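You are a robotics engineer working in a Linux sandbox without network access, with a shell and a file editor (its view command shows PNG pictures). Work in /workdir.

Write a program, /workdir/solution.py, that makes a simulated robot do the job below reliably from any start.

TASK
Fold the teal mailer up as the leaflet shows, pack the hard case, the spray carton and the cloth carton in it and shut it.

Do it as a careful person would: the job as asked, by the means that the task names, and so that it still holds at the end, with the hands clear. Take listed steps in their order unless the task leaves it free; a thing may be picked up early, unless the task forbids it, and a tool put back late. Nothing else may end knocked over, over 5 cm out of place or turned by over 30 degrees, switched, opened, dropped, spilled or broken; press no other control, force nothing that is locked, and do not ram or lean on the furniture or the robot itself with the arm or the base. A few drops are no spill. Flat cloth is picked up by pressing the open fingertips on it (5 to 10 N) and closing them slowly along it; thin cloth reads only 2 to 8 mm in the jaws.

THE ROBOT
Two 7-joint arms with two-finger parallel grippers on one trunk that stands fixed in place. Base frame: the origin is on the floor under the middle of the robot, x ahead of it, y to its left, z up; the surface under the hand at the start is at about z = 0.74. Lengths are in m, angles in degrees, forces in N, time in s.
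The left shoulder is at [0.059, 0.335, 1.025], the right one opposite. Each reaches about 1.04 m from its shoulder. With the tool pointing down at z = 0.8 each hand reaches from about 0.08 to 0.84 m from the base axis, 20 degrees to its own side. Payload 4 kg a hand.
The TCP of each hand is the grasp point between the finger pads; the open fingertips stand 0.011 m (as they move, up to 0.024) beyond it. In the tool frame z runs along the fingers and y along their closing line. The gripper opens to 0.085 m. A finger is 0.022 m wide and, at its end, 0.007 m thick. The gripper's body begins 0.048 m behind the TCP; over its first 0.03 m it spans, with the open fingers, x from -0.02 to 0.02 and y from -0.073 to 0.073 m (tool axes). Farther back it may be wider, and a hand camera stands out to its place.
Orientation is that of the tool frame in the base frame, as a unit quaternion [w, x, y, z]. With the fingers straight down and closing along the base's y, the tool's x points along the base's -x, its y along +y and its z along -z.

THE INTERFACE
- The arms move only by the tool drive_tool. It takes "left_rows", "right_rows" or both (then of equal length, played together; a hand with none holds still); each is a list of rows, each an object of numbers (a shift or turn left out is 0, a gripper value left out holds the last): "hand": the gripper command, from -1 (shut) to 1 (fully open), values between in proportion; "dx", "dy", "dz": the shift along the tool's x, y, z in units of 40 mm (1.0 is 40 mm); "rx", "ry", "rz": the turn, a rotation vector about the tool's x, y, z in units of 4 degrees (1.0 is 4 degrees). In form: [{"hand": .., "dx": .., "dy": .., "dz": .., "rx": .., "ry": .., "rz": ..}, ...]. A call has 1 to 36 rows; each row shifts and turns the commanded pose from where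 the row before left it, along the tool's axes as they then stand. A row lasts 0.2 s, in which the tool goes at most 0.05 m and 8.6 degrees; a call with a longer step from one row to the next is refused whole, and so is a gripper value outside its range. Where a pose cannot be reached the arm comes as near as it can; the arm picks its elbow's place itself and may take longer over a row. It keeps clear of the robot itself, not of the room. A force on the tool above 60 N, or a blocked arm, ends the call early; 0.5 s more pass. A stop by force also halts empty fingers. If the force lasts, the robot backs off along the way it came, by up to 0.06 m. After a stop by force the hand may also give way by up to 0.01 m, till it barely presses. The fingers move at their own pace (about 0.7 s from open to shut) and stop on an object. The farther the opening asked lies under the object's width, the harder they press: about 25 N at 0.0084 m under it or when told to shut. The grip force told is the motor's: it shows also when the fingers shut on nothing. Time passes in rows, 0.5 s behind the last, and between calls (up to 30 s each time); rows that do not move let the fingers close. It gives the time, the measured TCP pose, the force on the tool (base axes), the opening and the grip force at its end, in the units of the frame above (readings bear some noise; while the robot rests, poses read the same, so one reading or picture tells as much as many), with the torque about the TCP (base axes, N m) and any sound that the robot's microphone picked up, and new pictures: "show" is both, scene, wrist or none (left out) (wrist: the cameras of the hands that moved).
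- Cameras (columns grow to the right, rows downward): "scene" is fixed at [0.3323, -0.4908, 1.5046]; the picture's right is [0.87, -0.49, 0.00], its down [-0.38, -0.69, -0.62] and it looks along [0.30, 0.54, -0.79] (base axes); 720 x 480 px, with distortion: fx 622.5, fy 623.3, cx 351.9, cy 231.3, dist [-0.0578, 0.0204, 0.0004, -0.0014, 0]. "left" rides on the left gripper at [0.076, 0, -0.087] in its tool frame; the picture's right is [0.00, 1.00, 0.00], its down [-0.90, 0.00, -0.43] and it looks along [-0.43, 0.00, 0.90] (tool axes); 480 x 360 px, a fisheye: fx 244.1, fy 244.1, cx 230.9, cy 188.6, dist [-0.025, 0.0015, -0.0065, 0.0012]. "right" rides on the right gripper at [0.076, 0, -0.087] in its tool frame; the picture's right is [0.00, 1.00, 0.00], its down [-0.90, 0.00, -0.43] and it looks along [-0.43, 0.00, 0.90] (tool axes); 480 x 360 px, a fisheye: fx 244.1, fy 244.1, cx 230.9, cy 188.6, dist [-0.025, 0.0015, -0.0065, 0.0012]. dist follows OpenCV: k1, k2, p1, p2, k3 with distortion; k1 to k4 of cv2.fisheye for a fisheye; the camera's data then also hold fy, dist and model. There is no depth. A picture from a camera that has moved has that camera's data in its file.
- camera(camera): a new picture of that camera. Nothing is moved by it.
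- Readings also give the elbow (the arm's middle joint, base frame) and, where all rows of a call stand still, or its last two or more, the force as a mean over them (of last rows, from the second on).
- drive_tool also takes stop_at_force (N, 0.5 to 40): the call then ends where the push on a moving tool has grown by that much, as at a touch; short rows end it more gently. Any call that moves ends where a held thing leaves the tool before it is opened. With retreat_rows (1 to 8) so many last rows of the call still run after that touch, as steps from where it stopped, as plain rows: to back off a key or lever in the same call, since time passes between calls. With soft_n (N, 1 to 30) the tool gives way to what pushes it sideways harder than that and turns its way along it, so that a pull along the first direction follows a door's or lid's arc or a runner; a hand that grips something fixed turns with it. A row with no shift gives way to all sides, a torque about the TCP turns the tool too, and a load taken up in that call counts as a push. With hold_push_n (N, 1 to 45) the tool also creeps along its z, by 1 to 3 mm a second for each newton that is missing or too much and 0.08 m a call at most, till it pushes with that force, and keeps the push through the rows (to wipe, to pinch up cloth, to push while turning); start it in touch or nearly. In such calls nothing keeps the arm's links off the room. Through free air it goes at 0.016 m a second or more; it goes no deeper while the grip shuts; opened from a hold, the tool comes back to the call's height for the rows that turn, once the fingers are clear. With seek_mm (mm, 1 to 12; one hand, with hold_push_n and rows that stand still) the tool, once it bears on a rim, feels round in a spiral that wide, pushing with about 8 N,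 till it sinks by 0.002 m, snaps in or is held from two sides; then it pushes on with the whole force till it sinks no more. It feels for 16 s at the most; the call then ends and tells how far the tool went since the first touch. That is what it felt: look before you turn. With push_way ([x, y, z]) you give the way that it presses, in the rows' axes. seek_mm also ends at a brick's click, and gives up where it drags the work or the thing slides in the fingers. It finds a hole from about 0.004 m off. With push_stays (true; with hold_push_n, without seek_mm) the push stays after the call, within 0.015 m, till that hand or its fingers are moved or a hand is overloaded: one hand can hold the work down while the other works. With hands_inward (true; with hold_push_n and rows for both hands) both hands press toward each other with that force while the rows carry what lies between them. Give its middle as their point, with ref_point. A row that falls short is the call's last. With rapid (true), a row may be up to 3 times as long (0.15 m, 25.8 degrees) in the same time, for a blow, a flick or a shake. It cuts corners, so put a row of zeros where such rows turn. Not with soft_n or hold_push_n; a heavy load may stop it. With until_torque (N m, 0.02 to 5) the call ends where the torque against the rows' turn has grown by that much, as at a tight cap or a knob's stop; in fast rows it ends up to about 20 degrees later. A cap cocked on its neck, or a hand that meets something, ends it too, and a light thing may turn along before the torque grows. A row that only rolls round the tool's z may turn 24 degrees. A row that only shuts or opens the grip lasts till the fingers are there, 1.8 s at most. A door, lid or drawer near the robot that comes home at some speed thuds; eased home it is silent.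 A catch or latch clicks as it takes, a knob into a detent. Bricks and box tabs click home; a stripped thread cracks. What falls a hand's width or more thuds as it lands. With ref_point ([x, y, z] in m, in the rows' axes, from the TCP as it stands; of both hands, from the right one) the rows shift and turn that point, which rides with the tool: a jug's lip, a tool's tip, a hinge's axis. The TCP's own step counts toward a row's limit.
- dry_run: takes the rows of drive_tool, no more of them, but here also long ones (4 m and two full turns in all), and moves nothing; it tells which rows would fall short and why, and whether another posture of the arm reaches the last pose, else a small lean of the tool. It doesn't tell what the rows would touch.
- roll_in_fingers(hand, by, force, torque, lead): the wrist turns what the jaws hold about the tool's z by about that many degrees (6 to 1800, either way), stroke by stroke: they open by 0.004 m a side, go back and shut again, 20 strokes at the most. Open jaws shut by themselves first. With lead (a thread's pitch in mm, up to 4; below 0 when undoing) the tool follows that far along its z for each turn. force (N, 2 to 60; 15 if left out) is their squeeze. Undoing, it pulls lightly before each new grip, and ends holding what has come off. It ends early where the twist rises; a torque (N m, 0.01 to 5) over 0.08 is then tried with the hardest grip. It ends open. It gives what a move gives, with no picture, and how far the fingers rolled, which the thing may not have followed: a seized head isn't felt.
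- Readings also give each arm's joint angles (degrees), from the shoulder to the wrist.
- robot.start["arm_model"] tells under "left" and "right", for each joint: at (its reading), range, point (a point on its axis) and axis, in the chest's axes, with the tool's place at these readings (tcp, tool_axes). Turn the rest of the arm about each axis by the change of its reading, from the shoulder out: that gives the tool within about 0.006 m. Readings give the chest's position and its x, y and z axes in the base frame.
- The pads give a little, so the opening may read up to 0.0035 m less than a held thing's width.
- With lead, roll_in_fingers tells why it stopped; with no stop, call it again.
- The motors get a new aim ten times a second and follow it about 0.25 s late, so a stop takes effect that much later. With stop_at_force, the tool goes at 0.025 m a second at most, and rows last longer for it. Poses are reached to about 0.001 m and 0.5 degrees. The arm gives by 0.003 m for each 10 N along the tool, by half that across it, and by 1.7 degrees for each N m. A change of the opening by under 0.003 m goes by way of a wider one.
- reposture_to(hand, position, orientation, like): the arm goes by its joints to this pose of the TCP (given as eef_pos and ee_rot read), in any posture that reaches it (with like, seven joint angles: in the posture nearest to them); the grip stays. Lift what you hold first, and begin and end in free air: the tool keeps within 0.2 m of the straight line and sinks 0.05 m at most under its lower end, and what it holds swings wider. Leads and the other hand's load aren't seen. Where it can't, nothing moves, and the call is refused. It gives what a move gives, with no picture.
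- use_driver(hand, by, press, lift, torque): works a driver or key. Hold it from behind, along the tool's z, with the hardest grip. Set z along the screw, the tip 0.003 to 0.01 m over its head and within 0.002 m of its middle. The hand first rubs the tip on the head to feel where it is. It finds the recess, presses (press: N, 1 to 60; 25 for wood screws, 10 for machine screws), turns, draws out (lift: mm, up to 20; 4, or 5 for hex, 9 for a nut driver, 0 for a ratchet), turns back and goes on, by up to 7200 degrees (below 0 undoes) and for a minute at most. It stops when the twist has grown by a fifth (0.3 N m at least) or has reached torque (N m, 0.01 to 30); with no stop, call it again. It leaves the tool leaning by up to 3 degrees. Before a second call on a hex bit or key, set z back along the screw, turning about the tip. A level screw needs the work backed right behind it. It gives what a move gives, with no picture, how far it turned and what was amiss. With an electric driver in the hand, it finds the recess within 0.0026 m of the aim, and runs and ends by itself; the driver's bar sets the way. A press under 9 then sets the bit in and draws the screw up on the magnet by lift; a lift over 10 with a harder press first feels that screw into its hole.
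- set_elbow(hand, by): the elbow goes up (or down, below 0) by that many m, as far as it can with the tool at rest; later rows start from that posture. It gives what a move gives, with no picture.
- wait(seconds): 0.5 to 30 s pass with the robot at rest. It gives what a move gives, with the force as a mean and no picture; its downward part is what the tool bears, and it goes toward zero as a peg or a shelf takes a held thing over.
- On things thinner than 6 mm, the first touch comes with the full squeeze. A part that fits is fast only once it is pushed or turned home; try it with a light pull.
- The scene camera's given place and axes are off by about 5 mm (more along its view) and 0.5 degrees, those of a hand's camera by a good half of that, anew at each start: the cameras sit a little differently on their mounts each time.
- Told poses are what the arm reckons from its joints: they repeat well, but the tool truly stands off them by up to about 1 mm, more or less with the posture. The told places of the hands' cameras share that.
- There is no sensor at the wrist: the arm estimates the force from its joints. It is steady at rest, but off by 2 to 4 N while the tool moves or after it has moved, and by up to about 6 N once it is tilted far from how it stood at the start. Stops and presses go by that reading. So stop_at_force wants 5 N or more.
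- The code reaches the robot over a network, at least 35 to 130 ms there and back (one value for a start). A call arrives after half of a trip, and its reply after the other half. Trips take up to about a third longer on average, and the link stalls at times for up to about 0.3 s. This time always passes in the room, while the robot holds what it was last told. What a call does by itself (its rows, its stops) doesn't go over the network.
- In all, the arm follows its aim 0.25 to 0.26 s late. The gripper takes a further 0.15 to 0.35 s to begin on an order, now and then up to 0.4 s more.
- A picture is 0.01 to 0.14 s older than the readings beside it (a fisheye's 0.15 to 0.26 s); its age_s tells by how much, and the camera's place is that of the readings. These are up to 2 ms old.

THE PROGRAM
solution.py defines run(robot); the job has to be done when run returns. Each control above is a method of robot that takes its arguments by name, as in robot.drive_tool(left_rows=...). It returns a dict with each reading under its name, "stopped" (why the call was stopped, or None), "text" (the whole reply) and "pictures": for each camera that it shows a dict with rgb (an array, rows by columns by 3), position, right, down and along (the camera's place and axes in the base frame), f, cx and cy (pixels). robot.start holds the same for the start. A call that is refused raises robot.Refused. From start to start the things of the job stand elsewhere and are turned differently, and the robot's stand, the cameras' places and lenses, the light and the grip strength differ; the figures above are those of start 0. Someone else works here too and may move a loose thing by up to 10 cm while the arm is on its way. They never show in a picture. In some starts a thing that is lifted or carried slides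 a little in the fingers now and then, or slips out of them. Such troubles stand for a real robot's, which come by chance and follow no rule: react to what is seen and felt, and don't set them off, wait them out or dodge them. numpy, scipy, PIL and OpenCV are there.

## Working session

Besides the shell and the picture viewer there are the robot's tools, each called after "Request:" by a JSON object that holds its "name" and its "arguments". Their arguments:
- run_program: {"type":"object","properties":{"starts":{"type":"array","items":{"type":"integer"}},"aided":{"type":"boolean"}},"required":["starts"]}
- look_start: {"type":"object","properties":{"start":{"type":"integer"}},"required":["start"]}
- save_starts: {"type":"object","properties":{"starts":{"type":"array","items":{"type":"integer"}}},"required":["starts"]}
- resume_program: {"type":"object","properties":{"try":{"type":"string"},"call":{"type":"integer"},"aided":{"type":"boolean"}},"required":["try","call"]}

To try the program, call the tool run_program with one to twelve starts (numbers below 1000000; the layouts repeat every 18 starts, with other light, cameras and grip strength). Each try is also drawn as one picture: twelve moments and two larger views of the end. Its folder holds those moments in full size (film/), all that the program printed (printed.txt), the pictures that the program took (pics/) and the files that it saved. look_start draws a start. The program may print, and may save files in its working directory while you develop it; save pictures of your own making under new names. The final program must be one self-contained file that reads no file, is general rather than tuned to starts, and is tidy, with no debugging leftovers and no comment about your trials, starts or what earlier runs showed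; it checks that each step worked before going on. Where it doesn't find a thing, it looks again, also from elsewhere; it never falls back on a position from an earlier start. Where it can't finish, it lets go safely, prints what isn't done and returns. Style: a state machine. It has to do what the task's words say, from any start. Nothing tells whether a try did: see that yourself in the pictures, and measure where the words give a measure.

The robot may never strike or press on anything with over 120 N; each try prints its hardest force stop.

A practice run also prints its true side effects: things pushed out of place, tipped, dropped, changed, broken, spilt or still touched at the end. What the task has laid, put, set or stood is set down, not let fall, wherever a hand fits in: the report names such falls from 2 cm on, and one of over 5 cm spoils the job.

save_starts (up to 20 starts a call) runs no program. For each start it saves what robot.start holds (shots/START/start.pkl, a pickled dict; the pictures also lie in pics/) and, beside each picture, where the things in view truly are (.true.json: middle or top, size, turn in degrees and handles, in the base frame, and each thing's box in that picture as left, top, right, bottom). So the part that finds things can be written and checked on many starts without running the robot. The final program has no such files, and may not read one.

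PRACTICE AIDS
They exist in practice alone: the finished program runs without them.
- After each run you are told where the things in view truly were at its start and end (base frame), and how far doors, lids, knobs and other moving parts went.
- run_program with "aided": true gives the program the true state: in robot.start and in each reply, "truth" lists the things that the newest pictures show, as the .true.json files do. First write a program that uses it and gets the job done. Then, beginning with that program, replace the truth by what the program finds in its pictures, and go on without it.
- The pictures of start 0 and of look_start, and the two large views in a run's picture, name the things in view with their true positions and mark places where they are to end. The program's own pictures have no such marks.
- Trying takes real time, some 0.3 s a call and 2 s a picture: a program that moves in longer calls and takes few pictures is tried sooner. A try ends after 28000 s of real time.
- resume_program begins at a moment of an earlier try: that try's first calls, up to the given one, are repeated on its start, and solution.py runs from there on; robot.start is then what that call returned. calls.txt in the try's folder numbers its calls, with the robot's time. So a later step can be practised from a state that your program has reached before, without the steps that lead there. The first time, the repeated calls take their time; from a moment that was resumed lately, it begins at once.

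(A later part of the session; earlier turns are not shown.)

```bash
cd /workdir && sed -n 901,1345p solution.py
```

```text
            beside = corner + np.sign(corner) * [10, 12, 0]
            # The last turn is made the way that takes up the cage's slack.
            poses = [*route[1:-1], *(route[-1] + angle * np.sign(corner[0] * corner[1]) * EZ for angle in (5, -0.5))]
            carry = [on_table(pose, corner, R, SLOW) for pose in poses]
            down, up = on_table(route[0], beside, R, CREEP), on_table(route[-1], beside, R, CREEP)
            paths[hand] = [offset(down, 15 * EZ), down, PAUSE, on_table(route[0], corner, R, CREEP), *carry,
                           PAUSE, PAUSE, up, offset(up, 130 * EZ)]
            self.arms.repose(hand, offset(down, 90 * EZ), *carry[::6], carry[-1])
        if not self.unmoved(*HANDS):
            return False
        self.arms.move(paths)
        self.shape.update(zip(POSE, (*route[-1, :2], wrap(route[-1, 2]))))
        return True

    def press(self, hand, u, v, lean, gap=0.0, toward=0.0):
        """Aims that pin the card at (u, v), counted toward that hand's side, to the table."""
        frame, R = self.frame(hand), attitude(0, lean, toward)
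        return [frame.aim((u, v, w), R, gap, pace, at=(11, 0)) for w, pace in ((70, FAST), (12, BRISK), (-11, CREEP))]

    def lift_off(self, hand, by=80.0):
        return [self.arms.shifted(hand, 20 * EZ, pace=SLOW), self.arms.shifted(hand, by * EZ)]

    def raise_back(self):
        """Tips the blank over the table's edge to get a finger under the tuck flap, and creases the back wall."""
        arms, left, right = self.arms, self.frame("left"), self.frame("right")
        depth = 0.36 * (self.edge + 109 - self.pose[0]) - 2
        tip = [left.aim((-25, -116, w), attitude(0), pace=pace) for w, pace in ((120, FAST), (10, BRISK), (-depth, 3))]
        hold = self.press("left", 40, -28, 10)

        def under(angle, depth=25.0):
            R = attitude(90 + angle, np.interp(angle, [20, 70], [70, 50]))
            return right.aim(wall_face(1, angle, 85, 197)[0] + R @ [0, 0, depth], R, 85.0, BRISK, at=(0, 42.5))
        beside, sweep = under(18, -20), [under(angle) for angle in span(18, 95, 7)]
        arms.repose("right", offset(beside, 50 * EZ), *sweep[::3])
        arms.repose("left", tip[0], *hold)
        arms.move({"left": tip[1:], "right": [beside]})
        arms.go("right", under(18))
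        arms.go("left", tip[1]._replace(pace=3), *hold)
        arms.go("right", *sweep, *[PAUSE] * 8, *sweep[:2:-1], under(38), under(38, -25))
        arms.go("left", *self.lift_off("left"))

    def set_back(self):
        """Folds the back wall far over, so that it springs back to upright."""
        arms, right = self.arms, self.frame("right")
        lift, push = attitude(180, 45), attitude(180, 20)

        def under(angle, u=67.0):
            spot = wall_face(1, angle, u, 203)[0] + [0, 13 * sin(angle), -18 - 15 * cos(angle)]
            return right.aim(spot, lift, pace=BRISK)

        def over(angle, pace=SLOW):
            return on_face(right, *wall_face(1, angle, -40, 56), push, pace)
        leaning = [on_face(right, *wall_face(1, angle, 67, 195), lift, BRISK) for angle in span(84, 124, 7)]
        hold = self.press("left", 205, 0, 10, 85.0)
        arms.repose("left", offset(hold[0], 60 * EZ), *hold)
        arms.repose("right", offset(under(30, 170), 70 * EZ), under(30, 115), under(84), over(130), over(160))
        arms.move({"left": hold, "right": [under(30, 115), under(30)]})
        arms.go("right", *map(under, span(30, 84, 7)), *leaning)
        arms.go("right", over(128, BRISK), over(143), over(170, 3))
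        arms.wait(6)
        arms.go("right", over(177, 3))
        arms.wait(12)
        arms.go("right", over(150), over(130), *leaning[::-1], under(80), under(70))
        arms.go("right", arms.shifted("right", right.axes @ [130, 0, 0]))
        arms.go("left", *self.lift_off("left"))

    def front_grip(self, hand, angle, gap, pace=SLOW):
        """The aim at which that hand has the front wall, standing at this angle, between its pads."""
        R = turn(EX, 90 - angle) @ attitude(90 + 90 * SIDE[hand], np.interp(angle, [55, 90], [0, 18]))
        spot, outward = wall_face(-1, angle, 52, 37)
        return self.frame(hand).aim(spot - 1.5 * outward, R, gap, pace)

    def raise_front(self):
        """Lifts the overhanging front wall and keeps hold of it."""
        arms, left, right = self.arms, self.frame("left"), self.frame("right")
        R = attitude(180, 37, -90)

        def under(angle, depth=12.0, below=0.0):
            return right.aim(wall_face(-1, angle, 52, 62.5)[0] + R @ [0, -below, depth], R, 30.0, SLOW, at=(0, -15))
        start = under(0, 12, 5)
        beside = offset(start, right.axes @ [0, -12, 0], BRISK)
        path = [right.aim((52, -135, 70), attitude(180, 15, -90), 30.0), offset(beside, 35 * EZ, BRISK),
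                beside, start, *map(under, span(0, 53, 6)), under(53, 25.5)]
        upright = [self.front_grip("right", angle, 0.0) for angle in span(53, 90, 8)]
        hold = self.press("left", 55, 0, 25, toward=40)
        arms.repose("right", right.aim((110, -125, 150), attitude(180)), *path, *upright)
        arms.repose("left", offset(hold[0], 60 * EZ), *hold)
        arms.go("left", *hold)
        arms.go("right", *path[:3], PAUSE, *path[3:])
        arms.go("right", self.front_grip("right", 53, 0.0, 3), PAUSE, PAUSE)
        arms.go("left", hold[1]._replace(pace=SLOW), hold[0], left.aim((150, 60, 190), attitude(0)))
        self.check_grip("right")
        arms.go("right", *upright)

    def check_grip(self, hand):
        if not 1.5 < self.arms.measured(hand).gap < 7:
            raise Setback("the %s hand has no hold of the card" % hand)

    def grip_front(self, hand):
        """Pinches the front wall and holds it upright; the other hand lets go of it."""
        arms, frame, other = self.arms, self.frame(hand), self.holder
        angle = 90 if other else min(self.shape["front wall"], 90)
        grasp = self.front_grip(hand, angle, 0.0, CREEP)
        loose = self.front_grip(hand, min(angle, 81), np.interp(angle, [60, 85], [55, 35]))
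        before = offset(loose, frame.axes @ [45, -10, 60] if other else -50 * loose.R[:, 2])
        upright = [self.front_grip(hand, step, 0.0) for step in span(angle, 90, 8)]
        above = frame.aim((120, -95, 150), attitude(90 + 90 * SIDE[hand], 10), loose.gap)
        arms.repose(hand, above, before, grasp, *upright)
        arms.go(hand, before, loose, PAUSE, grasp, *[PAUSE] * 4)
        self.check_grip(hand)
        if other:
            arms.go(other, arms.shifted(other, 6 * EZ), Aim(gap=35.0), *self.lift_off(other, 70),
                    arms.shifted(other, frame.axes @ [-110, 0, 70], 0.0))
        arms.go(hand, *upright, PAUSE)
        self.holder, self.shape["front wall"] = hand, 90.0

    def release_front(self, angle):
        """Eases the front wall out to where it will rest, and lets go of it."""
        hand, self.holder, self.shape["front wall"] = self.holder, None, angle
        loose = self.front_grip(hand, angle, 40.0)
        self.arms.go(hand, *[self.front_grip(hand, step, 0.0) for step in span(90, angle, 8)], Aim(gap=40.0),
                     offset(loose, -40 * loose.R[:, 2], BRISK),
                     self.frame(hand).aim((170, -45, 190), attitude(90 + 90 * SIDE[hand], 15)))

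    def carry(self, x, y):
        """Takes the held mailer to another place and pins it to the table there."""
        arms, hand = self.arms, self.holder
        held = self.frame().local(arms.aim[hand].p)
        self.shape.update(x=x, y=y, yaw=-90.0)
        grip = self.front_grip(hand, 90, 0.0)
        grip = grip._replace(p=np.r_[self.frame().point(held)[:2], grip.p[2]])
        arms.go(hand, Aim(np.r_[arms.aim[hand].p[:2], grip.p[2] + 15], pace=SLOW), offset(grip, 15 * EZ, BRISK))
        self.check_grip(hand)
        arms.go(hand, grip, offset(grip, -6 * EZ, CREEP))

    def fold_flap(self, hand, end, hinge, height, reach, first, last):
        """Pushes a flap with an upright crease round and far over, so that it springs back to square."""
        arms, frame = self.arms, self.frame(hand)

        def behind(angle, out=0.0, up=0.0, pace=SLOW):
            outward, r = np.array([sin(angle), end * cos(angle), 0]), reach + out
            spot = np.array([hinge + r * cos(angle), end * (56.5 - r * sin(angle)), height + up]) + 1.5 * outward
            toward = np.interp(angle, [-40, 0, 150], [25, 0, -45] if end > 0 else [0, 0, 20])
            return on_face(frame, spot, outward, attitude(toward, 40 if end > 0 else 30, toward), pace)
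        above, sweep = behind(first, 8, 50, FAST), [behind(angle) for angle in span(first, last, 18)]
        clear = frame.aim((200, 0, height + 72), attitude(0, 30))
        arms.repose(hand, clear, above, *sweep[::3], sweep[-1])
        arms.go(hand, offset(above, frame.axes @ [70, 0, 0]), above, behind(first), *sweep)
        arms.wait(8)
        arms.go(hand, *map(behind, span(last, 60, 18)), behind(60, 8, 62, BRISK), clear)

    def raise_side(self, hand):
        """Gets a finger under the side's free end and creases the outer wall."""
        arms, frame, holder = self.arms, self.frame(hand), OTHER[hand]

        def under(angle, depth=12.0, pace=SLOW):
            R = attitude(90, 90 - np.clip(angle, 55, 80))
            return frame.aim(side_spot(angle) + R @ [0, 0, depth], R, 30.0, pace, at=(0, 15))
        beside = offset(under(7), frame.axes @ [18, 0, 0], BRISK)
        up = [under(angle) for angle in span(9, 88, 5)]
        back = [*[under(angle, pace=BRISK) for angle in span(88, 35, 10)], under(35, -25, BRISK)]
        arms.repose(hand, offset(beside, frame.axes @ [-20, 0, 110]), beside, *up, *back)
        arms.go(hand, offset(beside, 40 * EZ, BRISK), beside)
        down = arms.aim[holder]
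        arms.go(holder, arms.shifted(holder, 35 * EZ, pace=CREEP))
        arms.go(hand, under(7))
        self.check_grip(holder)
        arms.move({hand: [under(9)], holder: [down._replace(pace=CREEP)]})
        self.check_grip(holder)
        arms.go(hand, *up, *back, offset(back[-1], 30 * EZ))

    def square_back(self, hand, angle):
        """Brings the back wall up to this angle, by a light push on the lid's wing."""
        frame, R = self.frame(hand), attitude(90, 30)
        path = [frame.aim((u, v, 130), R, 0.0, pace, at=(-11, 0)) for u, v, pace in
                ((200, 100, FAST), (122, 100, BRISK), (122, 72, SLOW), (122, 58 + 128 * cos(angle), 3))]
        self.arms.repose(hand, *path)
        self.arms.go(hand, *path[1:], PAUSE, *path[-2::-1])

    def astride(self, hand, gap, w, lean=0, pace=CREEP):
        """The aim with one finger outside the upright side wall, the other inside, and their tips at height w."""
        R = turn(EY, lean) @ attitude(90, 33, -90)
        return self.frame(hand).aim([104.7 - gap * cos(lean), 3, w], R, gap, pace, at=(-11, -gap / 2))

    def roll_side(self, hand):
        """Aims that stand the side up and roll its inner wall over the ears."""
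        frame, R = self.frame(hand), turn(EY, 20) @ attitude(90, 33, -90)

        def at_rim(angle, off=0.0):
            return frame.aim(side_spot(angle) + R @ [0, off, 16], R, 60.0, BRISK, at=(0, -43))

        def over(angle):
            spot = [103.2 - 52 * sin(angle), 0, 64.5 + 52 * cos(angle) + 1.5 * sin(angle)]
            return frame.aim(spot, R, 60.0, SLOW, at=(-11, -30 - 9 * cos(angle)))
        return [at_rim(33, 5), *map(at_rim, span(33, 80, 7)), *map(over, [0, *span(0, 90, 12)])]

    def cradle_side(self, hand):
        """Aims that stand a side up again that has been rolled and has sprung open."""
        def under(angle):
            R, gap = turn(EY, 74 - 0.6 * angle) @ attitude(90, 33, -90), np.interp(angle, [60, 90], [85, 60])
            return self.frame(hand).aim(side_spot(angle, 46), R, gap, SLOW, at=(-11, gap / 2))
        return [under(angle) for angle in span(30, 90, 10)]

    def latch(self, hand, up):
        """After the aims `up`, squeezes the side and eases it till its tabs drop in. Tells whether they clicked."""
        arms, frame, astride = self.arms, self.frame(hand), partial(self.astride, hand)
        down = [astride(52, 55, 15), astride(46, 42, 8), astride(38, 36, 4), astride(32, 22), astride(32, 12)]
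        home = astride(10.5, 12)
        away = [Aim(gap=32.0), astride(32, 36, pace=SLOW), astride(32, 74, pace=BRISK),
                frame.aim((190, -40, 130), attitude(90, 10, -90), 32.0)]
        arms.repose(hand, offset(up[0], -60 * up[0].R[:, 2] * [0, 1, 1]), *up, *down, *away, offset(away[-1], 140 * EZ))
        arms.go(hand, *up)
        arms.go(hand, *down, *[PAUSE] * 8)
        clicks = arms.heard.count("click")
        arms.go(hand, astride(22, 12), astride(16, 12), home._replace(gap=5.0), PAUSE,
                *[Aim(gap=gap) for gap in span(5, 13, 1)], PAUSE)
        for depth in (13, 10, 16):
            # The palm bears on the side while the fingers slide its tabs over the slots, then drives them home.
            arms.go(hand, Aim(gap=9.8), PAUSE, arms.shifted(hand, -depth * EZ, pace=3), *[PAUSE] * 3,
                    Aim(gap=6.5), *[PAUSE] * 4, Aim(gap=2.5), *[PAUSE] * 4,
                    Aim(gap=8.6), arms.shifted(hand, -20 * EZ, pace=3), *[PAUSE] * 6)
            arms.go(hand, home._replace(gap=None), Aim(gap=14.0))
            if arms.heard.count("click") > clicks:
                break
        arms.go(hand, *away)
        return arms.heard.count("click") > clicks

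    def crease_lid(self):
        """Takes the tuck flap and bends it forward and the lid back, out of the way for packing."""
        arms, right = self.arms, self.frame("right")

        def grip(share, gap=0.0, pace=SLOW):
            lid, flap = -70 * share, 55 * share
            spot = lid_spot(lid, 109.6) + 24 * np.array([0, -sin(flap), cos(flap)]) + 22 * EX
            return right.aim(spot, turn(EX, flap) @ attitude(180, 14), gap, pace)
        sweep, start = [grip(share) for share in span(0, 1, 0.1)], grip(0, 60.0, BRISK)
        arms.repose("right", offset(start, right.axes @ [60, 0, 70]), start, *sweep[::3])
        arms.go("right", offset(start, 55 * EZ), start, PAUSE, grip(0, pace=3), *[PAUSE] * 4)
        arms.go("right", *sweep, *[PAUSE] * 5)
        loose = grip(0.56, 60.0)
        arms.go("right", *map(grip, span(1, 0.56, 0.1)), Aim(gap=60.0), offset(loose, -55 * loose.R[:, 2], BRISK))
        arms.go("right", right.aim((200, 0, 230), attitude(180)))


# ---------------------------------------------------------------- packing

class Packer(Folder):
    """The moves that carry the things and shut the box."""

    def steady(self, hand):
        """Pins the box by the top of that hand's side wall, clear of the opening."""
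        frame, R = self.frame(hand), attitude(0, 25)
        path = [frame.aim((u, -5, w), R, 0.0, pace, at=(-11, 0))
                for u, w, pace in ((150, 150, FAST), (99, 90, BRISK), (99, 76, SLOW), (99, 58, CREEP))]
        self.arms.repose(hand, *path)
        self.arms.go(hand, *path[1:], PAUSE)

    def unsteady(self, hand):
        self.arms.go(hand, *self.lift_off(hand, 30), self.frame(hand).aim((220, 0, 180), attitude(0, 10)))

    def approach(self, hand, grip):
        """The aims, with open fingers, high over a grip, for a close look before it, and at it."""
        wide = grip._replace(gap=min(85.0, grip.gap + 28))
        hover = offset(wide, [*np.minimum(-45 * grip.R[:2, 0], [45, max(0, self.arms.wall - 100 - grip.p[1])]), 70])
        return raised(hand, hover), hover, wide

    def clearance(self, aims):
        """How near a hand comes to the mailer's standing edges on its way through these aims."""
        rim, least = rim_points(panel_places(self.shape)), np.inf
        for aim in (between(a, b, share) for a, b in zip(aims, aims[1:]) for share in span(0, 1, 0.2)):
            local = (rim[rim[:, 2] > TABLE + 20] - aim.p) @ aim.R
            for part in hand_parts(aim.gap):
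                least = np.linalg.norm(local - np.clip(local, part.min(0), part.max(0)), axis=1).min(initial=least)
        return least

    def grips(self, hand, name, place, lengthwise):
        """The aims that grip the thing where it lies and hold it at the place, the ways round that suit best."""
        item = ITEMS[name]
        width, R = (item.size[0], attitude(90, 12, -90)) if lengthwise else (item.size[1], attitude(0))

        def ways(x, y, yaw):
            return [Frame(x, y, yaw + half).aim((0, 0, item.size[2] - item.depth), R, width, SLOW) for half in (0, 180)]

        def crowding(aim):
            leftmost = (aim.p + np.concatenate(hand_parts(width)) @ aim.R.T)[:, 1].max()
            i, j = ((aim.p + 80 * aim.R[:, 0] - GRID[0, 0])[:2] / 5).astype(int)
            cramped = hand == "right" and self.room[min(i, len(GRID) - 1), j] < 20
            return 20 * max(0, leftmost + 5 - self.arms.wall) + 150 * cramped

        def cost(pair):
            here, there = pair
            return (self.arms.plan(hand, offset(here, 110 * EZ), here, offset(there, 90 * EZ))[0]
                    + crowding(here) + crowding(there) + 0.2 * np.linalg.norm(spin(here.R, there.R))
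                    + 10 * max(0, 20 - self.clearance(self.approach(hand, here))))
        return min(((here, there) for here in ways(*self.items[name]) for there in ways(*place)[:2 - lengthwise]),
                   key=cost)

    def pick(self, hand, name, place, lengthwise, via=()):
        """Has a close look at the thing and grips it.

        Returns the aim that holds it at the place, or None if the mailer or another thing is in the hand's way.
        """
        arms = self.arms
        for _ in range(4):
            here, there = self.grips(hand, name, place, lengthwise)
            high, hover, wide = self.approach(hand, here)
            if self.clearance([high, hover, wide]) < 10 or self.neighbour(name, lengthwise):
                arms.go(hand, raised(hand, arms.aim[hand]))
                return None
            arms.repose(hand, high, here, *[there._replace(p=p + 110 * EZ) for p in (*via, there.p)], there)
            x, y, yaw = self.items[name]
            arms.go(hand, hover)
            seen = find_item(self.snap({hand: PAUSE}), name, (x - 120, x + 120), (y - 120, y + 120))
            if seen is None:
                raise Setback("the %s is not where it was" % name)
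            self.items[name], twist = seen, wrap(seen[2] - yaw, 180)
            if np.hypot(seen[0] - x, seen[1] - y) < 12 and abs(twist) < 12:
                break
        else:
            raise Setback("the %s does not lie still" % name)
        here = Aim(here.p + [seen[0] - x, seen[1] - y, 0], turn(EZ, twist) @ here.R, here.gap + 15, CREEP)
        arms.go(hand, offset(here, 60 * EZ), offset(here, 30 * EZ, BRISK))
        if not arms.go(hand, here, stop_at_force=12):
            raise Setback("the fingers met something on their way to the " + name)
        tight = there.gap - 12
        arms.go(hand, Aim(gap=tight), PAUSE)
        if not -8 < arms.measured(hand).gap - there.gap < 3:
            raise Setback("the %s is not in the fingers" % name)
        arms.carrying = hand, here._replace(gap=tight)
        return there._replace(gap=tight)

    def put(self, hand, aim, height, *via):
        """Carries the thing at this height to the aim, turning it from the first point on, and lowers it.

        Returns how far above the aim it came to rest.
        """
        arms = self.arms
        level = arms.carrying[1].p[2] + height
        arms.go(hand, arms.shifted(hand, 10 * EZ, pace=SLOW),
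                *[Aim(np.r_[p[:2], level], pace=BRISK) for p in (arms.aim[hand].p, *via[:1])],
                *[aim._replace(p=np.r_[p[:2], level], pace=FAST) for p in (*via[1:], aim.p)])
        arms.go(hand, aim._replace(pace=CREEP), stop_at_force=8)
        return arms.aim[hand].p[2] - aim.p[2]

    def release_item(self, hand):
        self.arms.carrying = None
        self.arms.go(hand, Aim(gap=self.arms.measured(hand).gap + 4), PAUSE, *self.lift_off(hand, 90))

    def park(self, name):
        """Sets the thing aside. The cloth carton, which can be gripped either way, goes first if it is too near."""
        if self.neighbour(name, False) == CLOTH:
            self.park(CLOTH)
        hand = "left" if self.items[name][1] > self.middle else "right"
        place = self.parking(hand, name)
        aim = self.pick(hand, name, place, ITEMS[name].lengthwise and not self.neighbour(name, True))
        if aim is None or self.put(hand, aim, 45) > 8:
            raise Setback("the %s cannot be set aside" % name)
        self.release_item(hand)
        self.items[name] = place

    def push_back(self, hand):
        """Squares the case up against the back wall, with two fingers."""
        frame, R = self.frame(hand), attitude(90, 3, -90)
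        path = [frame.aim((0, v, w), R, 70.0, pace)
                for v, w, pace in ((-45, 110, FAST), (-36, 70, BRISK), (-36, 22, SLOW))]
        push = frame.aim((0, 3, 20), attitude(90, 20, -90), 70.0, CREEP, at=(11, 0))
        self.arms.repose(hand, *path, push)
        self.arms.go(hand, *path[1:], push, PAUSE)
        self.arms.go(hand, offset(push, frame.axes @ [0, -6, 5], SLOW), offset(push, frame.axes @ [0, -30, 100], BRISK))

    def tip_in(self, hand, v):
        """Runs the fingers in over that hand's side wall and down its inside, to lay flat what leans on it."""
        arms, frame, R = self.arms, self.frame(hand), attitude(0, 15, -90)
        path = [frame.aim((u, v, w), R, 0.0, pace)
                for u, w, pace in ((200, 160, FAST), (200, 70, BRISK), (82, 70, SLOW))]
        arms.repose(hand, *path)
        arms.go(hand, *path[1:], PAUSE)
        arms.go(hand, offset(path[-1], -40 * EZ, CREEP), stop_at_force=12)
        arms.go(hand, path[-1], offset(path[-1], frame.axes @ [0, -30, 60], BRISK))

    def drag(self, hand, name, start, by):
        """Drags a thing in the box on from the spot start (u, v), with the fingertips pressed on its top."""
        arms, frame = self.arms, self.frame()
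        above = frame.aim((*start, 75), attitude(90 - 90 * SIDE[hand], 8, -90), pace=BRISK)
        clear = offset(above, frame.axes @ [0, -50, 45])
        arms.repose(hand, clear, above)
        arms.go(hand, above)
        arms.go(hand, offset(above, (ITEMS[name].size[2] - 80) * EZ, CREEP), stop_at_force=6)
        end = arms.shifted(hand, frame.axes @ [*by, -4], pace=3)
        arms.go(hand, arms.shifted(hand, -4 * EZ), PAUSE, end, PAUSE, offset(end, 15 * EZ, CREEP),
                offset(end, 60 * EZ, BRISK), clear)

    def close_lid(self):
        """Brings the lid over with one finger, while the other curls the tuck flap in behind the front wall."""
        arms, right = self.arms, self.frame("right")
        fork = 42.0  # the arm alone does the curling, since moving fingers do not keep springy card steady

        def behind(lid, r, lean, gap=85.0, pace=SLOW, beyond=0.0):
            R = turn(EX, -lean) @ attitude(0, 14)
            return right.aim(lid_spot(lid, r, 1.5) + 10 * EX + beyond * R[:, 2], R, gap, pace, at=(11, -gap / 2))

        def curl(lid, flap, reach):
            slant = np.degrees(np.arcsin(reach * sin(flap) / fork))
            return behind(lid, 111.6 + reach * cos(flap) - fork * cos(slant), 90 - lid - slant, fork, CREEP)

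        def follow(*aims):
            arms.go("right", *aims, PAUSE)
            if arms.lag("right") > 5:
                raise Setback("the lid does not go down")
        sweep = [behind(30, 86, 24), behind(40, 86, 34)]
        if self.shape["lid"] < 25:
            hooks = [behind(lid, 109.6, 18, beyond=16) for lid in np.linspace(self.shape["lid"] - 16, 20, 9)]
            sweep[:0] = offset(hooks[0], right.axes @ [0, 10, 0], BRISK), *hooks
        arms.repose("right", offset(sweep[0], 100 * EZ), *sweep[1::2], curl(68, 118, 28))
        follow(Aim(gap=85.0), *sweep, behind(40, 88, 34, 63.0), PAUSE, PAUSE, behind(40, 92, 34, fork), PAUSE, PAUSE)
        follow(curl(42, 50, 31), curl(44, 70, 33), curl(46, 90, 34), curl(47, 105, 34), curl(48, 120, 33))
        follow(curl(58, 120, 31), curl(68, 118, 28))
        follow(behind(78, 74, 2, fork, CREEP), behind(83, 82, 8, fork, CREEP))
        follow(behind(90, 84, -8, 70.0, CREEP), behind(94, 84, -8, 70.0, 3))

    def reopen_lid(self):
        """Pushes a half-shut lid back by its tuck flap's edge, which also folds that flap again."""
        right = self.frame("right")

        def at_edge(lid, flap, lean):
            R = turn(EX, -lean) @ attitude(0, 14)
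            return right.aim(flap_spot(lid, flap, 56.3) + 15 * EX + 24 * R[:, 2], R, pace=SLOW, at=(0, -15.5))
        sweep = [at_edge(*step) for step in np.linspace((self.shape["lid"], self.shape["tuck flap"], 0),
                                                        (-25, 105, 30), 10)]
        before = offset(sweep[0], right.axes @ [0, -20, 0], BRISK)
        self.arms.repose("right", offset(before, 90 * EZ), *sweep[::3])
        self.arms.go("right", before, *sweep)
        self.arms.wait(3)
        self.arms.go("right", *sweep[:1:-1], offset(sweep[2], right.axes @ [0, -20, 0], SLOW),
                     offset(sweep[2], right.axes @ [0, -20, 110]))

    def square_front(self):
        """Pushes the front wall up against the tuck flap, while the other hand holds the lid down."""
        frame, R = self.frame("left"), attitude(0, 30)
        path = [frame.aim((u, v, w), R, 0.0, pace, at=(0, -7)) for u, v, w, pace in
                ((110, -90, 110, FAST), (60, -85, 56, BRISK), (60, -70, 56, SLOW), (60, -57, 56, 3))]
        self.arms.go("right", self.arms.shifted("right", frame.axes @ [0, -3, -6], pace=3))
        self.arms.go("left", *self.lift_off("left", 40), *path)
        self.arms.wait(4)
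        self.arms.go("left", *path[-2::-1], frame.aim((200, -90, 170), R))
```

```bash
cd /workdir && sed -n 1346,1606p solution.py
```

```text
# ---------------------------------------------------------------- the states

# Where these folds may be when a step has gone wrong.
WALL_FOLDS = {"back wall": (0, 120), "front wall": (0, 95)}
LID_FOLDS = {"lid": (-40, 70), "tuck flap": (20, 100)}


class Job(Packer):
    """Each state does its step, looks, and tells whether the step is done."""

    def survey(self, attempt):
        """Finds the table's edges and all the things, and how the cameras sit on the hands."""
        self.mounts = {hand: np.zeros(6) for hand in HANDS}
        views = self.overview(attempt)
        self.find_table(views)
        shape, quality = fit(views + self.tour(500, 50, [FROM_CORNER, FROM_FRONT, FROM_ABOVE]), find_blank(views),
                             ROUGH, mounts=list(self.mounts.values()))
        self.shape.update(shape)
        self.find_table(views)  # more exactly, now that the cameras' mounts are known
        if quality < 0.7 or not self.spot_items(views):
            return False
        self.map_room(views)
        return True

    def align(self, attempt):
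        """Sets aside what lies in the way and slides the blank, a quarter turn at a time, to the table's edge."""
        if attempt:
            views = self.overview(attempt - 1)
            self.shape.update(fit(views, find_blank(views), ROUGH)[0])
            self.spot_items(views)
        self.area = self.work_area()
        for name in sorted(ITEMS, key=lambda name: -abs(self.items[name][1] - self.middle)):
            if (footprint(name, self.items[name]) & self.area).any():
                self.park(name)
        route = self.route()
        turned = np.abs(route[:, 2] - route[0, 2])
        stroke = route[turned <= turned[-1] / np.ceil(turned[-1] / 95 + 1e-6) + 2]
        if not self.slide(stroke) or len(stroke) < len(route):
            return False
        self.look()
        return np.all(np.abs(wrap(self.pose - route[-1])) < (6, 15, 2))

    def lift_back(self, attempt):
        if attempt and self.shape["back wall"] < 10 and not self.align(attempt):
            return False
        self.raise_back()
        self.look({"back wall": (0, 100)})
        return self.shape["back wall"] > 30

    def lift_front(self, attempt):
        """Raises the front wall and takes the mailer by it away from the table's edge."""
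        if self.shape["front wall"] < 25:
            self.raise_front()
            self.holder, self.shape["front wall"] = "right", 90.0
        else:
            self.grip_front("right")
        self.carry(min(495, self.edge + 190), self.middle - 72)
        self.release_front(53)
        self.look({"front wall": (0, 95)})
        return self.shape["front wall"] > 25

    def stand_back(self, attempt):
        self.set_back()
        self.shape.update({"left back ear": -44.0, "right back ear": -44.0})
        self.look({"back wall": (30, 120)})
        return self.shape["back wall"] > 78

    def hold(self, hand, x, y):
        """Has that hand hold the mailer by its front wall at this place."""
        if self.holder != hand or np.hypot(*(self.pose[:2] - (x, y))) > 12:
            if self.holder != hand:
                self.grip_front(hand)
            self.carry(x, y)
            self.look()

    def ears(self, attempt, hand):
        self.hold(OTHER[hand], 505, self.middle - 55 + 30 * SIDE[hand])
        sweeps = {hand + " back ear": (1, -70, 163), hand + " front ear": (-1, -20, 159)}
        for name, (end, first, last) in sweeps.items():
            if self.shape[name] < 70:
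                self.fold_flap(hand, end, 100, 28, 32, first, last)
                self.shape[name] = 90.0
        self.look(dict.fromkeys(sweeps, (-40, 100)))
        return all(self.shape[name] > 70 for name in sweeps)

    def side(self, attempt, hand):
        outer, top, inner = (hand + name for name in (" outer wall", " wall top", " inner wall"))
        self.hold(OTHER[hand], 505, self.middle - 65 + 40 * SIDE[hand])
        if self.shape[outer] < 20:
            self.raise_side(hand)
            self.look({outer: (0, 70)})
            if self.shape[outer] < 20:
                return False
        rolled = self.shape[top] + self.shape[inner] > 40
        self.square_back(hand, 91 if rolled else 89.5)
        clicked = self.latch(hand, self.cradle_side(hand) if rolled else self.roll_side(hand))
        self.shape.update({outer: 90.0, top: 90.0, inner: 90.0} if clicked else {outer: 50.0, top: 50.0, inner: 50.0})
        self.look({outer: (20, 70)} if clicked else {outer: (20, 95), inner: (-50, 135)})
        return self.shape[outer] > 77 and self.shape[top] + self.shape[inner] > 150

    def wing(self, attempt, hand):
        name = hand + " lid wing"
        self.hold(OTHER[hand], *((505, self.middle - 105) if hand == "left" else self.packing_place))
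        self.fold_flap(hand, 1, 92.2, 122, 36, -30, 167.5 + 2 * attempt)
        self.shape[name] = 93.0
        self.look({name: (0, 110)})
        return self.shape[name] > 85

    def tuck(self, attempt):
        self.hold("left", *self.pose[:2])
        self.crease_lid()
        self.release_front(90)
        self.shape.update({"lid": -29.0, "tuck flap": 63.0})
        self.look({"lid": (-50, 30), "tuck flap": (0, 90)})
        return self.shape["lid"] < -12 and self.shape["tuck flap"] > 35

    def move_box(self, hand, x, y):
        self.hold(hand, x, y)
        self.release_front(90)
        self.look()

    def make_way(self, hand, name):
        """Moves what keeps that hand from gripping the thing: another thing or the box."""
        other = self.neighbour(name, ITEMS[name].lengthwise)
        if other:
            self.spot_items(self.overview(0), [name, other])
            self.park(other)
            self.look()
        else:
            self.move_box(hand, *self.packing_place + (0, 90 * SIDE[hand]))

    def pack(self, attempt, name):
        if self.packed(name) is not None:
            return True
        if attempt > 1 or not self.spot_items(self.views, [name]):
            self.spot_items(self.overview(attempt), [name])
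            self.look()  # which also puts the hands on either side of the box
        hand = "left" if self.items[name][1] > self.pose[1] else "right"
        frame, (u, v, w) = self.frame(hand), ITEMS[name].place
        start = frame.local((*self.items[name][:2], TABLE))
        # The way in leads round the box and over its front wall, past the lid's wings.
        via = frame.point([(max(220, start[0]), start[1], 0), (220, -38, 0), (SIDE[hand] * u, -38, 0)])
        place = *self.frame().point((u, v, 0))[:2], self.pose[2]
        against_box = (footprint(name, self.items[name], 8) & self.covers(GRID)).any()
        aim = None if against_box else self.pick(hand, name, place, ITEMS[name].lengthwise, via)
        if aim is None:
            self.make_way(hand, name)
            return False
        if attempt < 4 and not self.unmoved(OTHER[hand]):
            self.release_item(hand)
            raise Setback("the mailer is not where it was")
        if self.put(hand, offset(aim, w * EZ), 85, *via) > 14:
            raise Setback("the %s does not go down into the box" % name)
        self.release_item(hand)
        self.look()
        return self.packed(name) is not None

    def settle(self, attempt, name):
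        """Gets the thing to its place in the box, clear of the other things' places and of the lid's flaps."""
        found = self.packed(name)
        if found is None:
            raise Setback("the %s is not seen in the box" % name)
        miss = ITEMS[name].rest - found[:2]
        if np.all(np.abs(miss) < 5 + attempt):
            return True
        may_lean = abs(found[0]) + ITEMS[name].size[0] / 2 > 89 and attempt % 2 == 0
        hand = "right" if found[0] > (0 if may_lean else 20) else "left"
        self.steady(OTHER[hand])
        if may_lean:
            self.tip_in(hand, np.clip(found[1], -25, 10))
        elif name == CASE and 5 <= miss[1] < 32:
            self.push_back(hand)
        else:
            start = np.clip(found[:2], (-70, -36), (70, 22))
            end = np.clip(start + miss * (1 if name == CASE else 1.7), (-75, -40), (75, 26))
            self.drag(hand, name, start, end - start)
        self.unsteady(OTHER[hand])
        self.look()
        return False

    def shut(self, attempt):
        if np.any(np.abs(self.pose - (*self.packing_place, -90)) > (40, 40, 12)):
            self.move_box("right", *self.packing_place)
        self.steady("left")
        if 25 <= self.shape["lid"] < 140 - self.shape["tuck flap"]:
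            self.reopen_lid()
            self.unsteady("left")
            self.look(LID_FOLDS)
            return False
        self.close_lid()
        self.square_front()
        self.arms.go("right", *self.lift_off("right", 100))
        self.shape.update({"lid": 90.0, "tuck flap": 90.0, "back wall": 90.0, "front wall": 90.0})
        self.arms.wait(5)
        self.look(LID_FOLDS)
        return self.shape["lid"] > 74


# Each state's step and how often it may be tried, in their order.
STATES = {"finding the things": (Job.survey, 4),
          "laying the blank straight": (Job.align, 8),
          "creasing the back wall": (Job.lift_back, 3),
          "raising the front wall": (Job.lift_front, 4),
          "standing the back wall up": (Job.stand_back, 3),
          "folding the left ears in": (partial(Job.ears, hand="left"), 4),
          "folding the right ears in": (partial(Job.ears, hand="right"), 4),
          "locking the right side": (partial(Job.side, hand="right"), 6),
          "locking the left side": (partial(Job.side, hand="left"), 6),
          "folding the lid's left wing": (partial(Job.wing, hand="left"), 4),
          "folding the lid's right wing": (partial(Job.wing, hand="right"), 4),
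          "folding the tuck flap": (Job.tuck, 3),
          "packing the hard case": (partial(Job.pack, name=CASE), 8),
          "making room for the cartons": (partial(Job.settle, name=CASE), 8),
          "packing the spray carton": (partial(Job.pack, name=SPRAY), 8),
          "settling the spray carton": (partial(Job.settle, name=SPRAY), 8),
          "packing the cloth carton": (partial(Job.pack, name=CLOTH), 8),
          "settling the cloth carton": (partial(Job.settle, name=CLOTH), 8),
          "settling the hard case": (partial(Job.settle, name=CASE), 6),
          "shutting the lid": (Job.shut, 7)}


def let_go(job):
    """Sets down what is carried, where it was picked up, and takes both hands up and clear."""
    arms = job.arms
    if arms.carrying:
        hand, origin = arms.carrying
        apart = arms.aim["left"].p[1] - arms.aim["right"].p[1]
        arms.go(OTHER[hand], arms.shifted(OTHER[hand], SIDE[hand] * max(0, 220 - apart) * EY))
        arms.go(hand, Aim(gap=origin.gap), PAUSE)
        if arms.measured(hand).gap > origin.gap + 3:
            arms.go(hand, raised(hand, arms.aim[hand]), raised(hand, origin), offset(origin, 70 * EZ))
            job.put(hand, origin, 45)
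            job.release_item(hand)
    arms.carrying = job.holder = None
    arms.move({hand: [Aim(gap=min(85.0, arms.measured(hand).gap + 15)), *job.lift_off(hand, 30),
                      raised(hand, arms.aim[hand])._replace(gap=None)] for hand in HANDS})


def run(robot):
    job, states, attempts, upset = Job(robot), list(STATES), Counter(), False
    while states:
        step, limit = STATES[states[0]]
        attempts[states[0]] += 1
        try:
            if upset or attempts[states[0]] > limit:
                let_go(job)
            if attempts[states[0]] > limit:
                break
            if upset and job.shape["back wall"] > 10:
                job.look(LID_FOLDS if job.shape["tuck flap"] > 30 else WALL_FOLDS, lost=True)
            upset = False
            if step(job, attempts[states[0]] - 1):
                states.pop(0)
        except (Setback, robot.Refused) as trouble:
            print("Trouble while %s: %s" % (states[0], trouble))
            upset = True
            if attempts[states[0]] > limit + 1:
                break
    print("Not done: " + "; ".join(states) if states else "The mailer is folded, packed and shut.")
```

Request:
{"name": "run_program", "arguments": {"starts": [700002,710012,720006,730016,740008,750004,760013,770005,780017,790011,800004,810014]}}

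```text
start 700002: the program ran to its end; ended at 946 s after 329 calls; force stops 0; side effects: none; picture: runs/081_start700002/film.png
truly, at the start (base frame, m): teal mailer middle [0.573, 0.109, 0.741], turned 72.0 degrees; hard case middle [0.595, 0.381, 0.757], turned -149.0 degrees; teal mailer inside top [0.569, 0.11, 0.743], turned 72.0 degrees; spray carton middle [0.339, -0.098, 0.751], turned 63.0 degrees; cloth carton middle [0.479, -0.204, 0.749], turned -47.0 degrees; teal mailer left inner wall middle [0.509, -0.085, 0.741], turned to 0.0 degrees (shut 90.0, open 0.0); teal mailer left wall top middle [0.52, -0.052, 0.741], turned to 0.0 degrees (shut 90.0, open 0.0); teal mailer right back ear middle [0.53, 0.255, 0.741], turned to 0.0 degrees (shut 90.0, open 0.0); teal mailer right lid wing middle [0.443, 0.273, 0.741], turned to 0.0 degrees (shut 90.0, open 0.0); teal mailer right inner wall middle [0.637, 0.303, 0.741], turned to 0.0 degrees (shut 90.0, open 0.0); teal mailer right wall top middle [0.626, 0.27, 0.741], turned to 0.0 degrees (shut 90.0, open 0.0); teal mailer left outer wall middle [0.531, -0.019, 0.741], turned to -0.0 degrees (shut 90.0, open 0.0); teal mailer right outer wall middle [0.616, 0.237, 0.741], turned to -0.0 degrees (shut 90.0, open 0.0); teal mailer left front ear middle [0.616, -0.037, 0.741], turned to -0.0 degrees (shut 90.0, open 0.0); worn wheel middle [0.578, -0.345, 0.754], turned -50.0 degrees; teal mailer left back ear middle [0.451, 0.017, 0.741], turned to 0.0 degrees (shut 90.0, open 0.0)
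truly, at the end (base frame, m): teal mailer middle [0.461, -0.016, 0.741], turned -92.0 degrees; teal mailer right wall top middle [0.459, -0.116, 0.805], turned to 88.3 degrees (shut 90.0, open 0.0); teal mailer left wall top middle [0.464, 0.085, 0.804], turned to 91.2 degrees (shut 90.0, open 0.0); teal mailer right lid wing middle [0.46, -0.107, 0.779], turned to 92.4 degrees (shut 90.0, open 0.0); teal mailer right outer wall middle [0.458, -0.119, 0.773], turned to 89.6 degrees (shut 90.0, open 0.0); teal mailer left lid wing middle [0.465, 0.076, 0.779], turned to 91.8 degrees (shut 90.0, open 0.0); teal mailer left outer wall middle [0.465, 0.088, 0.773], turned to 89.6 degrees (shut 90.0, open 0.0); teal mailer right inner wall middle [0.459, -0.112, 0.774], turned to 91.0 degrees (shut 90.0, open 0.0); teal mailer left inner wall middle [0.464, 0.081, 0.773], turned to 88.2 degrees (shut 90.0, open 0.0); teal mailer lid middle [0.462, -0.016, 0.802], turned to 91.2 degrees (shut 90.0, open 0.0); teal mailer front wall middle [0.405, -0.014, 0.773], turned to 89.1 degrees (shut 90.0, open 0.0); teal mailer tuck flap middle [0.408, -0.014, 0.772], turned to 88.4 degrees (shut 90.0, open 0.0); hand nut middle [0.523, -0.49, 0.878], turned -90.0 degrees; clamp flange middle [0.523, -0.49, 0.859], turned -90.0 degrees; teal mailer back wall middle [0.517, -0.017, 0.773], turned to 91.2 degrees (shut 90.0, open 0.0); worn wheel middle [0.578, -0.345, 0.754], turned -50.0 degrees
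truly, parts that move: teal mailer left inner wall turns from 90 (shut) to 0 (open) degrees: 0 at the start, -0.4 to 98.5 on the way, 88.2 at the end; teal mailer left wall top turns from 90 (shut) to 0 (open) degrees: 0 at the start, -0.7 to 98.5 on the way, 91.2 at the end; teal mailer right back ear turns from 90 (shut) to 0 (open) degrees: 0 at the start, -77.4 to 153.5 on the way, 89.5 at the end; teal mailer right lid wing turns from 90 (shut) to 0 (open) degrees: 0 at the start, 0 to 156.5 on the way, 92.4 at the end; teal mailer right inner wall turns from 90 (shut) to 0 (open) degrees: 0 at the start, 0 to 100 on the way, 91 at the end; teal mailer right wall top turns from 90 (shut) to 0 (open) degrees: 0 at the start, 0 to 99.4 on the way, 88.3 at the end; teal mailer left outer wall turns from 90 (shut) to 0 (open) degrees: -0 at the start, -2.5 to 90.4 on the way, 89.6 at the end; teal mailer right outer wall turns from 90 (shut) to 0 (open) degrees: -0 at the start, -0 to 90.4 on the way, 89.6 at the end
The mailer is folded, packed and shut.

start 710012: the program ran to its end; ended at 905 s after 307 calls; force stops 0; side effects: none; picture: runs/081_start710012/film.png
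truly, at the start (base frame, m): teal mailer middle [0.383, 0.068, 0.741], turned -86.0 degrees; hard case middle [0.608, 0.383, 0.757], turned -149.0 degrees; teal mailer inside top [0.387, 0.068, 0.743], turned -86.0 degrees; spray carton middle [0.363, -0.259, 0.751], turned 55.0 degrees; cloth carton middle [0.557, -0.214, 0.749], turned 37.0 degrees; teal mailer left back ear middle [0.462, 0.198, 0.741], turned to 0.0 degrees (shut 90.0, open 0.0); teal mailer left lid wing middle [0.55, 0.194, 0.741], turned to 0.0 degrees (shut 90.0, open 0.0); teal mailer right back ear middle [0.478, -0.051, 0.741], turned to 0.0 degrees (shut 90.0, open 0.0); teal mailer left wall top middle [0.372, 0.238, 0.741], turned to 0.0 degrees (shut 90.0, open 0.0); teal mailer right inner wall middle [0.396, -0.135, 0.741], turned to 0.0 degrees (shut 90.0, open 0.0); teal mailer left outer wall middle [0.375, 0.203, 0.741], turned to -0.0 degrees (shut 90.0, open 0.0); teal mailer left inner wall middle [0.37, 0.272, 0.741], turned to 0.0 degrees (shut 90.0, open 0.0); teal mailer right lid wing middle [0.565, -0.036, 0.741], turned to 0.0 degrees (shut 90.0, open 0.0); teal mailer right wall top middle [0.394, -0.101, 0.741], turned to 0.0 degrees (shut 90.0, open 0.0); teal mailer right outer wall middle [0.392, -0.066, 0.741], turned to -0.0 degrees (shut 90.0, open 0.0); teal mailer back wall middle [0.471, 0.074, 0.741], turned to -0.0 degrees (shut 90.0, open 0.0)
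truly, at the end (base frame, m): teal mailer right wall top middle [0.441, -0.118, 0.805], turned to 87.5 degrees (shut 90.0, open 0.0); teal mailer left wall top middle [0.462, 0.081, 0.804], turned to 90.9 degrees (shut 90.0, open 0.0); teal mailer right lid wing middle [0.443, -0.109, 0.779], turned to 92.3 degrees (shut 90.0, open 0.0); teal mailer right outer wall middle [0.441, -0.122, 0.773], turned to 89.6 degrees (shut 90.0, open 0.0); teal mailer right inner wall middle [0.442, -0.114, 0.774], turned to 91.9 degrees (shut 90.0, open 0.0); teal mailer left outer wall middle [0.462, 0.084, 0.773], turned to 89.6 degrees (shut 90.0, open 0.0); teal mailer left lid wing middle [0.462, 0.071, 0.779], turned to 94.3 degrees (shut 90.0, open 0.0); teal mailer left inner wall middle [0.462, 0.077, 0.773], turned to 88.5 degrees (shut 90.0, open 0.0); teal mailer lid middle [0.452, -0.019, 0.802], turned to 91.2 degrees (shut 90.0, open 0.0); teal mailer front wall middle [0.395, -0.013, 0.773], turned to 89.1 degrees (shut 90.0, open 0.0); teal mailer tuck flap middle [0.398, -0.013, 0.772], turned to 88.4 degrees (shut 90.0, open 0.0); hand nut middle [0.523, -0.49, 0.878], turned -90.0 degrees; teal mailer back wall middle [0.507, -0.024, 0.773], turned to 91.2 degrees (shut 90.0, open 0.0); clamp flange middle [0.523, -0.49, 0.859], turned -90.0 degrees; worn wheel middle [0.578, -0.345, 0.754], turned -50.0 degrees; new wheel middle [0.523, -0.49, 0.84], turned -90.0 degrees
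truly, parts that move: teal mailer left back ear turns from 90 (shut) to 0 (open) degrees: 0 at the start, -77.4 to 156.1 on the way, 89.5 at the end; teal mailer left lid wing turns from 90 (shut) to 0 (open) degrees: 0 at the start, 0 to 159.1 on the way, 94.3 at the end; teal mailer right back ear turns from 90 (shut) to 0 (open) degrees: 0 at the start, -77.4 to 157.9 on the way, 89.5 at the end; teal mailer left wall top turns from 90 (shut) to 0 (open) degrees: 0 at the start, -0.6 to 98.9 on the way, 90.9 at the end; teal mailer right inner wall turns from 90 (shut) to 0 (open) degrees: 0 at the start, 0 to 100.2 on the way, 91.9 at the end; teal mailer left outer wall turns from 90 (shut) to 0 (open) degrees: -0 at the start, -1.5 to 90.4 on the way, 89.6 at the end; teal mailer left inner wall turns from 90 (shut) to 0 (open) degrees: 0 at the start, 0 to 99.3 on the way, 88.5 at the end; teal mailer right lid wing turns from 90 (shut) to 0 (open) degrees: 0 at the start, 0 to 157.1 on the way, 92.3 at the end
The mailer is folded, packed and shut.

start 720006: the program ran to its end; ended at 833 s after 285 calls; force stops 0; side effects: none; picture: runs/081_start720006/film.png
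truly, at the start (base frame, m): teal mailer middle [0.55, -0.012, 0.741], turned -74.0 degrees; hard case middle [0.498, 0.383, 0.757], turned 43.0 degrees; teal mailer inside top [0.554, -0.01, 0.743], turned -74.0 degrees; spray carton middle [0.504, -0.275, 0.751], turned 76.0 degrees; cloth carton middle [0.727, -0.183, 0.749], turned -158.0 degrees; teal mailer left inner wall middle [0.492, 0.184, 0.741], turned to 0.0 degrees (shut 90.0, open 0.0); teal mailer left wall top middle [0.502, 0.151, 0.741], turned to 0.0 degrees (shut 90.0, open 0.0); teal mailer left outer wall middle [0.512, 0.118, 0.741], turned to -0.0 degrees (shut 90.0, open 0.0); teal mailer left back ear middle [0.598, 0.133, 0.741], turned to 0.0 degrees (shut 90.0, open 0.0); teal mailer left front ear middle [0.431, 0.084, 0.741], turned to -0.0 degrees (shut 90.0, open 0.0); teal mailer left lid wing middle [0.685, 0.148, 0.741], turned to 0.0 degrees (shut 90.0, open 0.0); hand nut middle [0.623, -0.49, 0.878], turned -90.0 degrees; teal mailer back wall middle [0.634, 0.013, 0.741], turned to -0.0 degrees (shut 90.0, open 0.0); teal mailer front wall middle [0.466, -0.036, 0.741], turned to 0.0 degrees (shut 90.0, open 0.0); clamp flange middle [0.623, -0.49, 0.859], turned -90.0 degrees; teal mailer right front ear middle [0.502, -0.156, 0.741], turned to -0.0 degrees (shut 90.0, open 0.0)
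truly, at the end (base frame, m): teal mailer right wall top middle [0.47, -0.117, 0.805], turned to 89.6 degrees (shut 90.0, open 0.0); teal mailer left wall top middle [0.481, 0.083, 0.805], turned to 89.7 degrees (shut 90.0, open 0.0); teal mailer right outer wall middle [0.47, -0.121, 0.773], turned to 89.6 degrees (shut 90.0, open 0.0); teal mailer right lid wing middle [0.471, -0.108, 0.779], turned to 94.4 degrees (shut 90.0, open 0.0); teal mailer right inner wall middle [0.47, -0.114, 0.774], turned to 89.7 degrees (shut 90.0, open 0.0); teal mailer left lid wing middle [0.481, 0.074, 0.779], turned to 91.6 degrees (shut 90.0, open 0.0); teal mailer left outer wall middle [0.481, 0.086, 0.773], turned to 89.6 degrees (shut 90.0, open 0.0); teal mailer left inner wall middle [0.481, 0.079, 0.774], turned to 89.6 degrees (shut 90.0, open 0.0); teal mailer lid middle [0.476, -0.017, 0.802], turned to 91.2 degrees (shut 90.0, open 0.0); teal mailer front wall middle [0.419, -0.014, 0.773], turned to 89.2 degrees (shut 90.0, open 0.0); teal mailer tuck flap middle [0.422, -0.014, 0.772], turned to 88.4 degrees (shut 90.0, open 0.0); teal mailer back wall middle [0.531, -0.02, 0.773], turned to 91.2 degrees (shut 90.0, open 0.0); hand nut middle [0.623, -0.49, 0.878], turned -90.0 degrees; clamp flange middle [0.623, -0.49, 0.859], turned -90.0 degrees; new wheel middle [0.623, -0.49, 0.84], turned -90.0 degrees; worn wheel middle [0.678, -0.345, 0.754], turned -50.0 degrees
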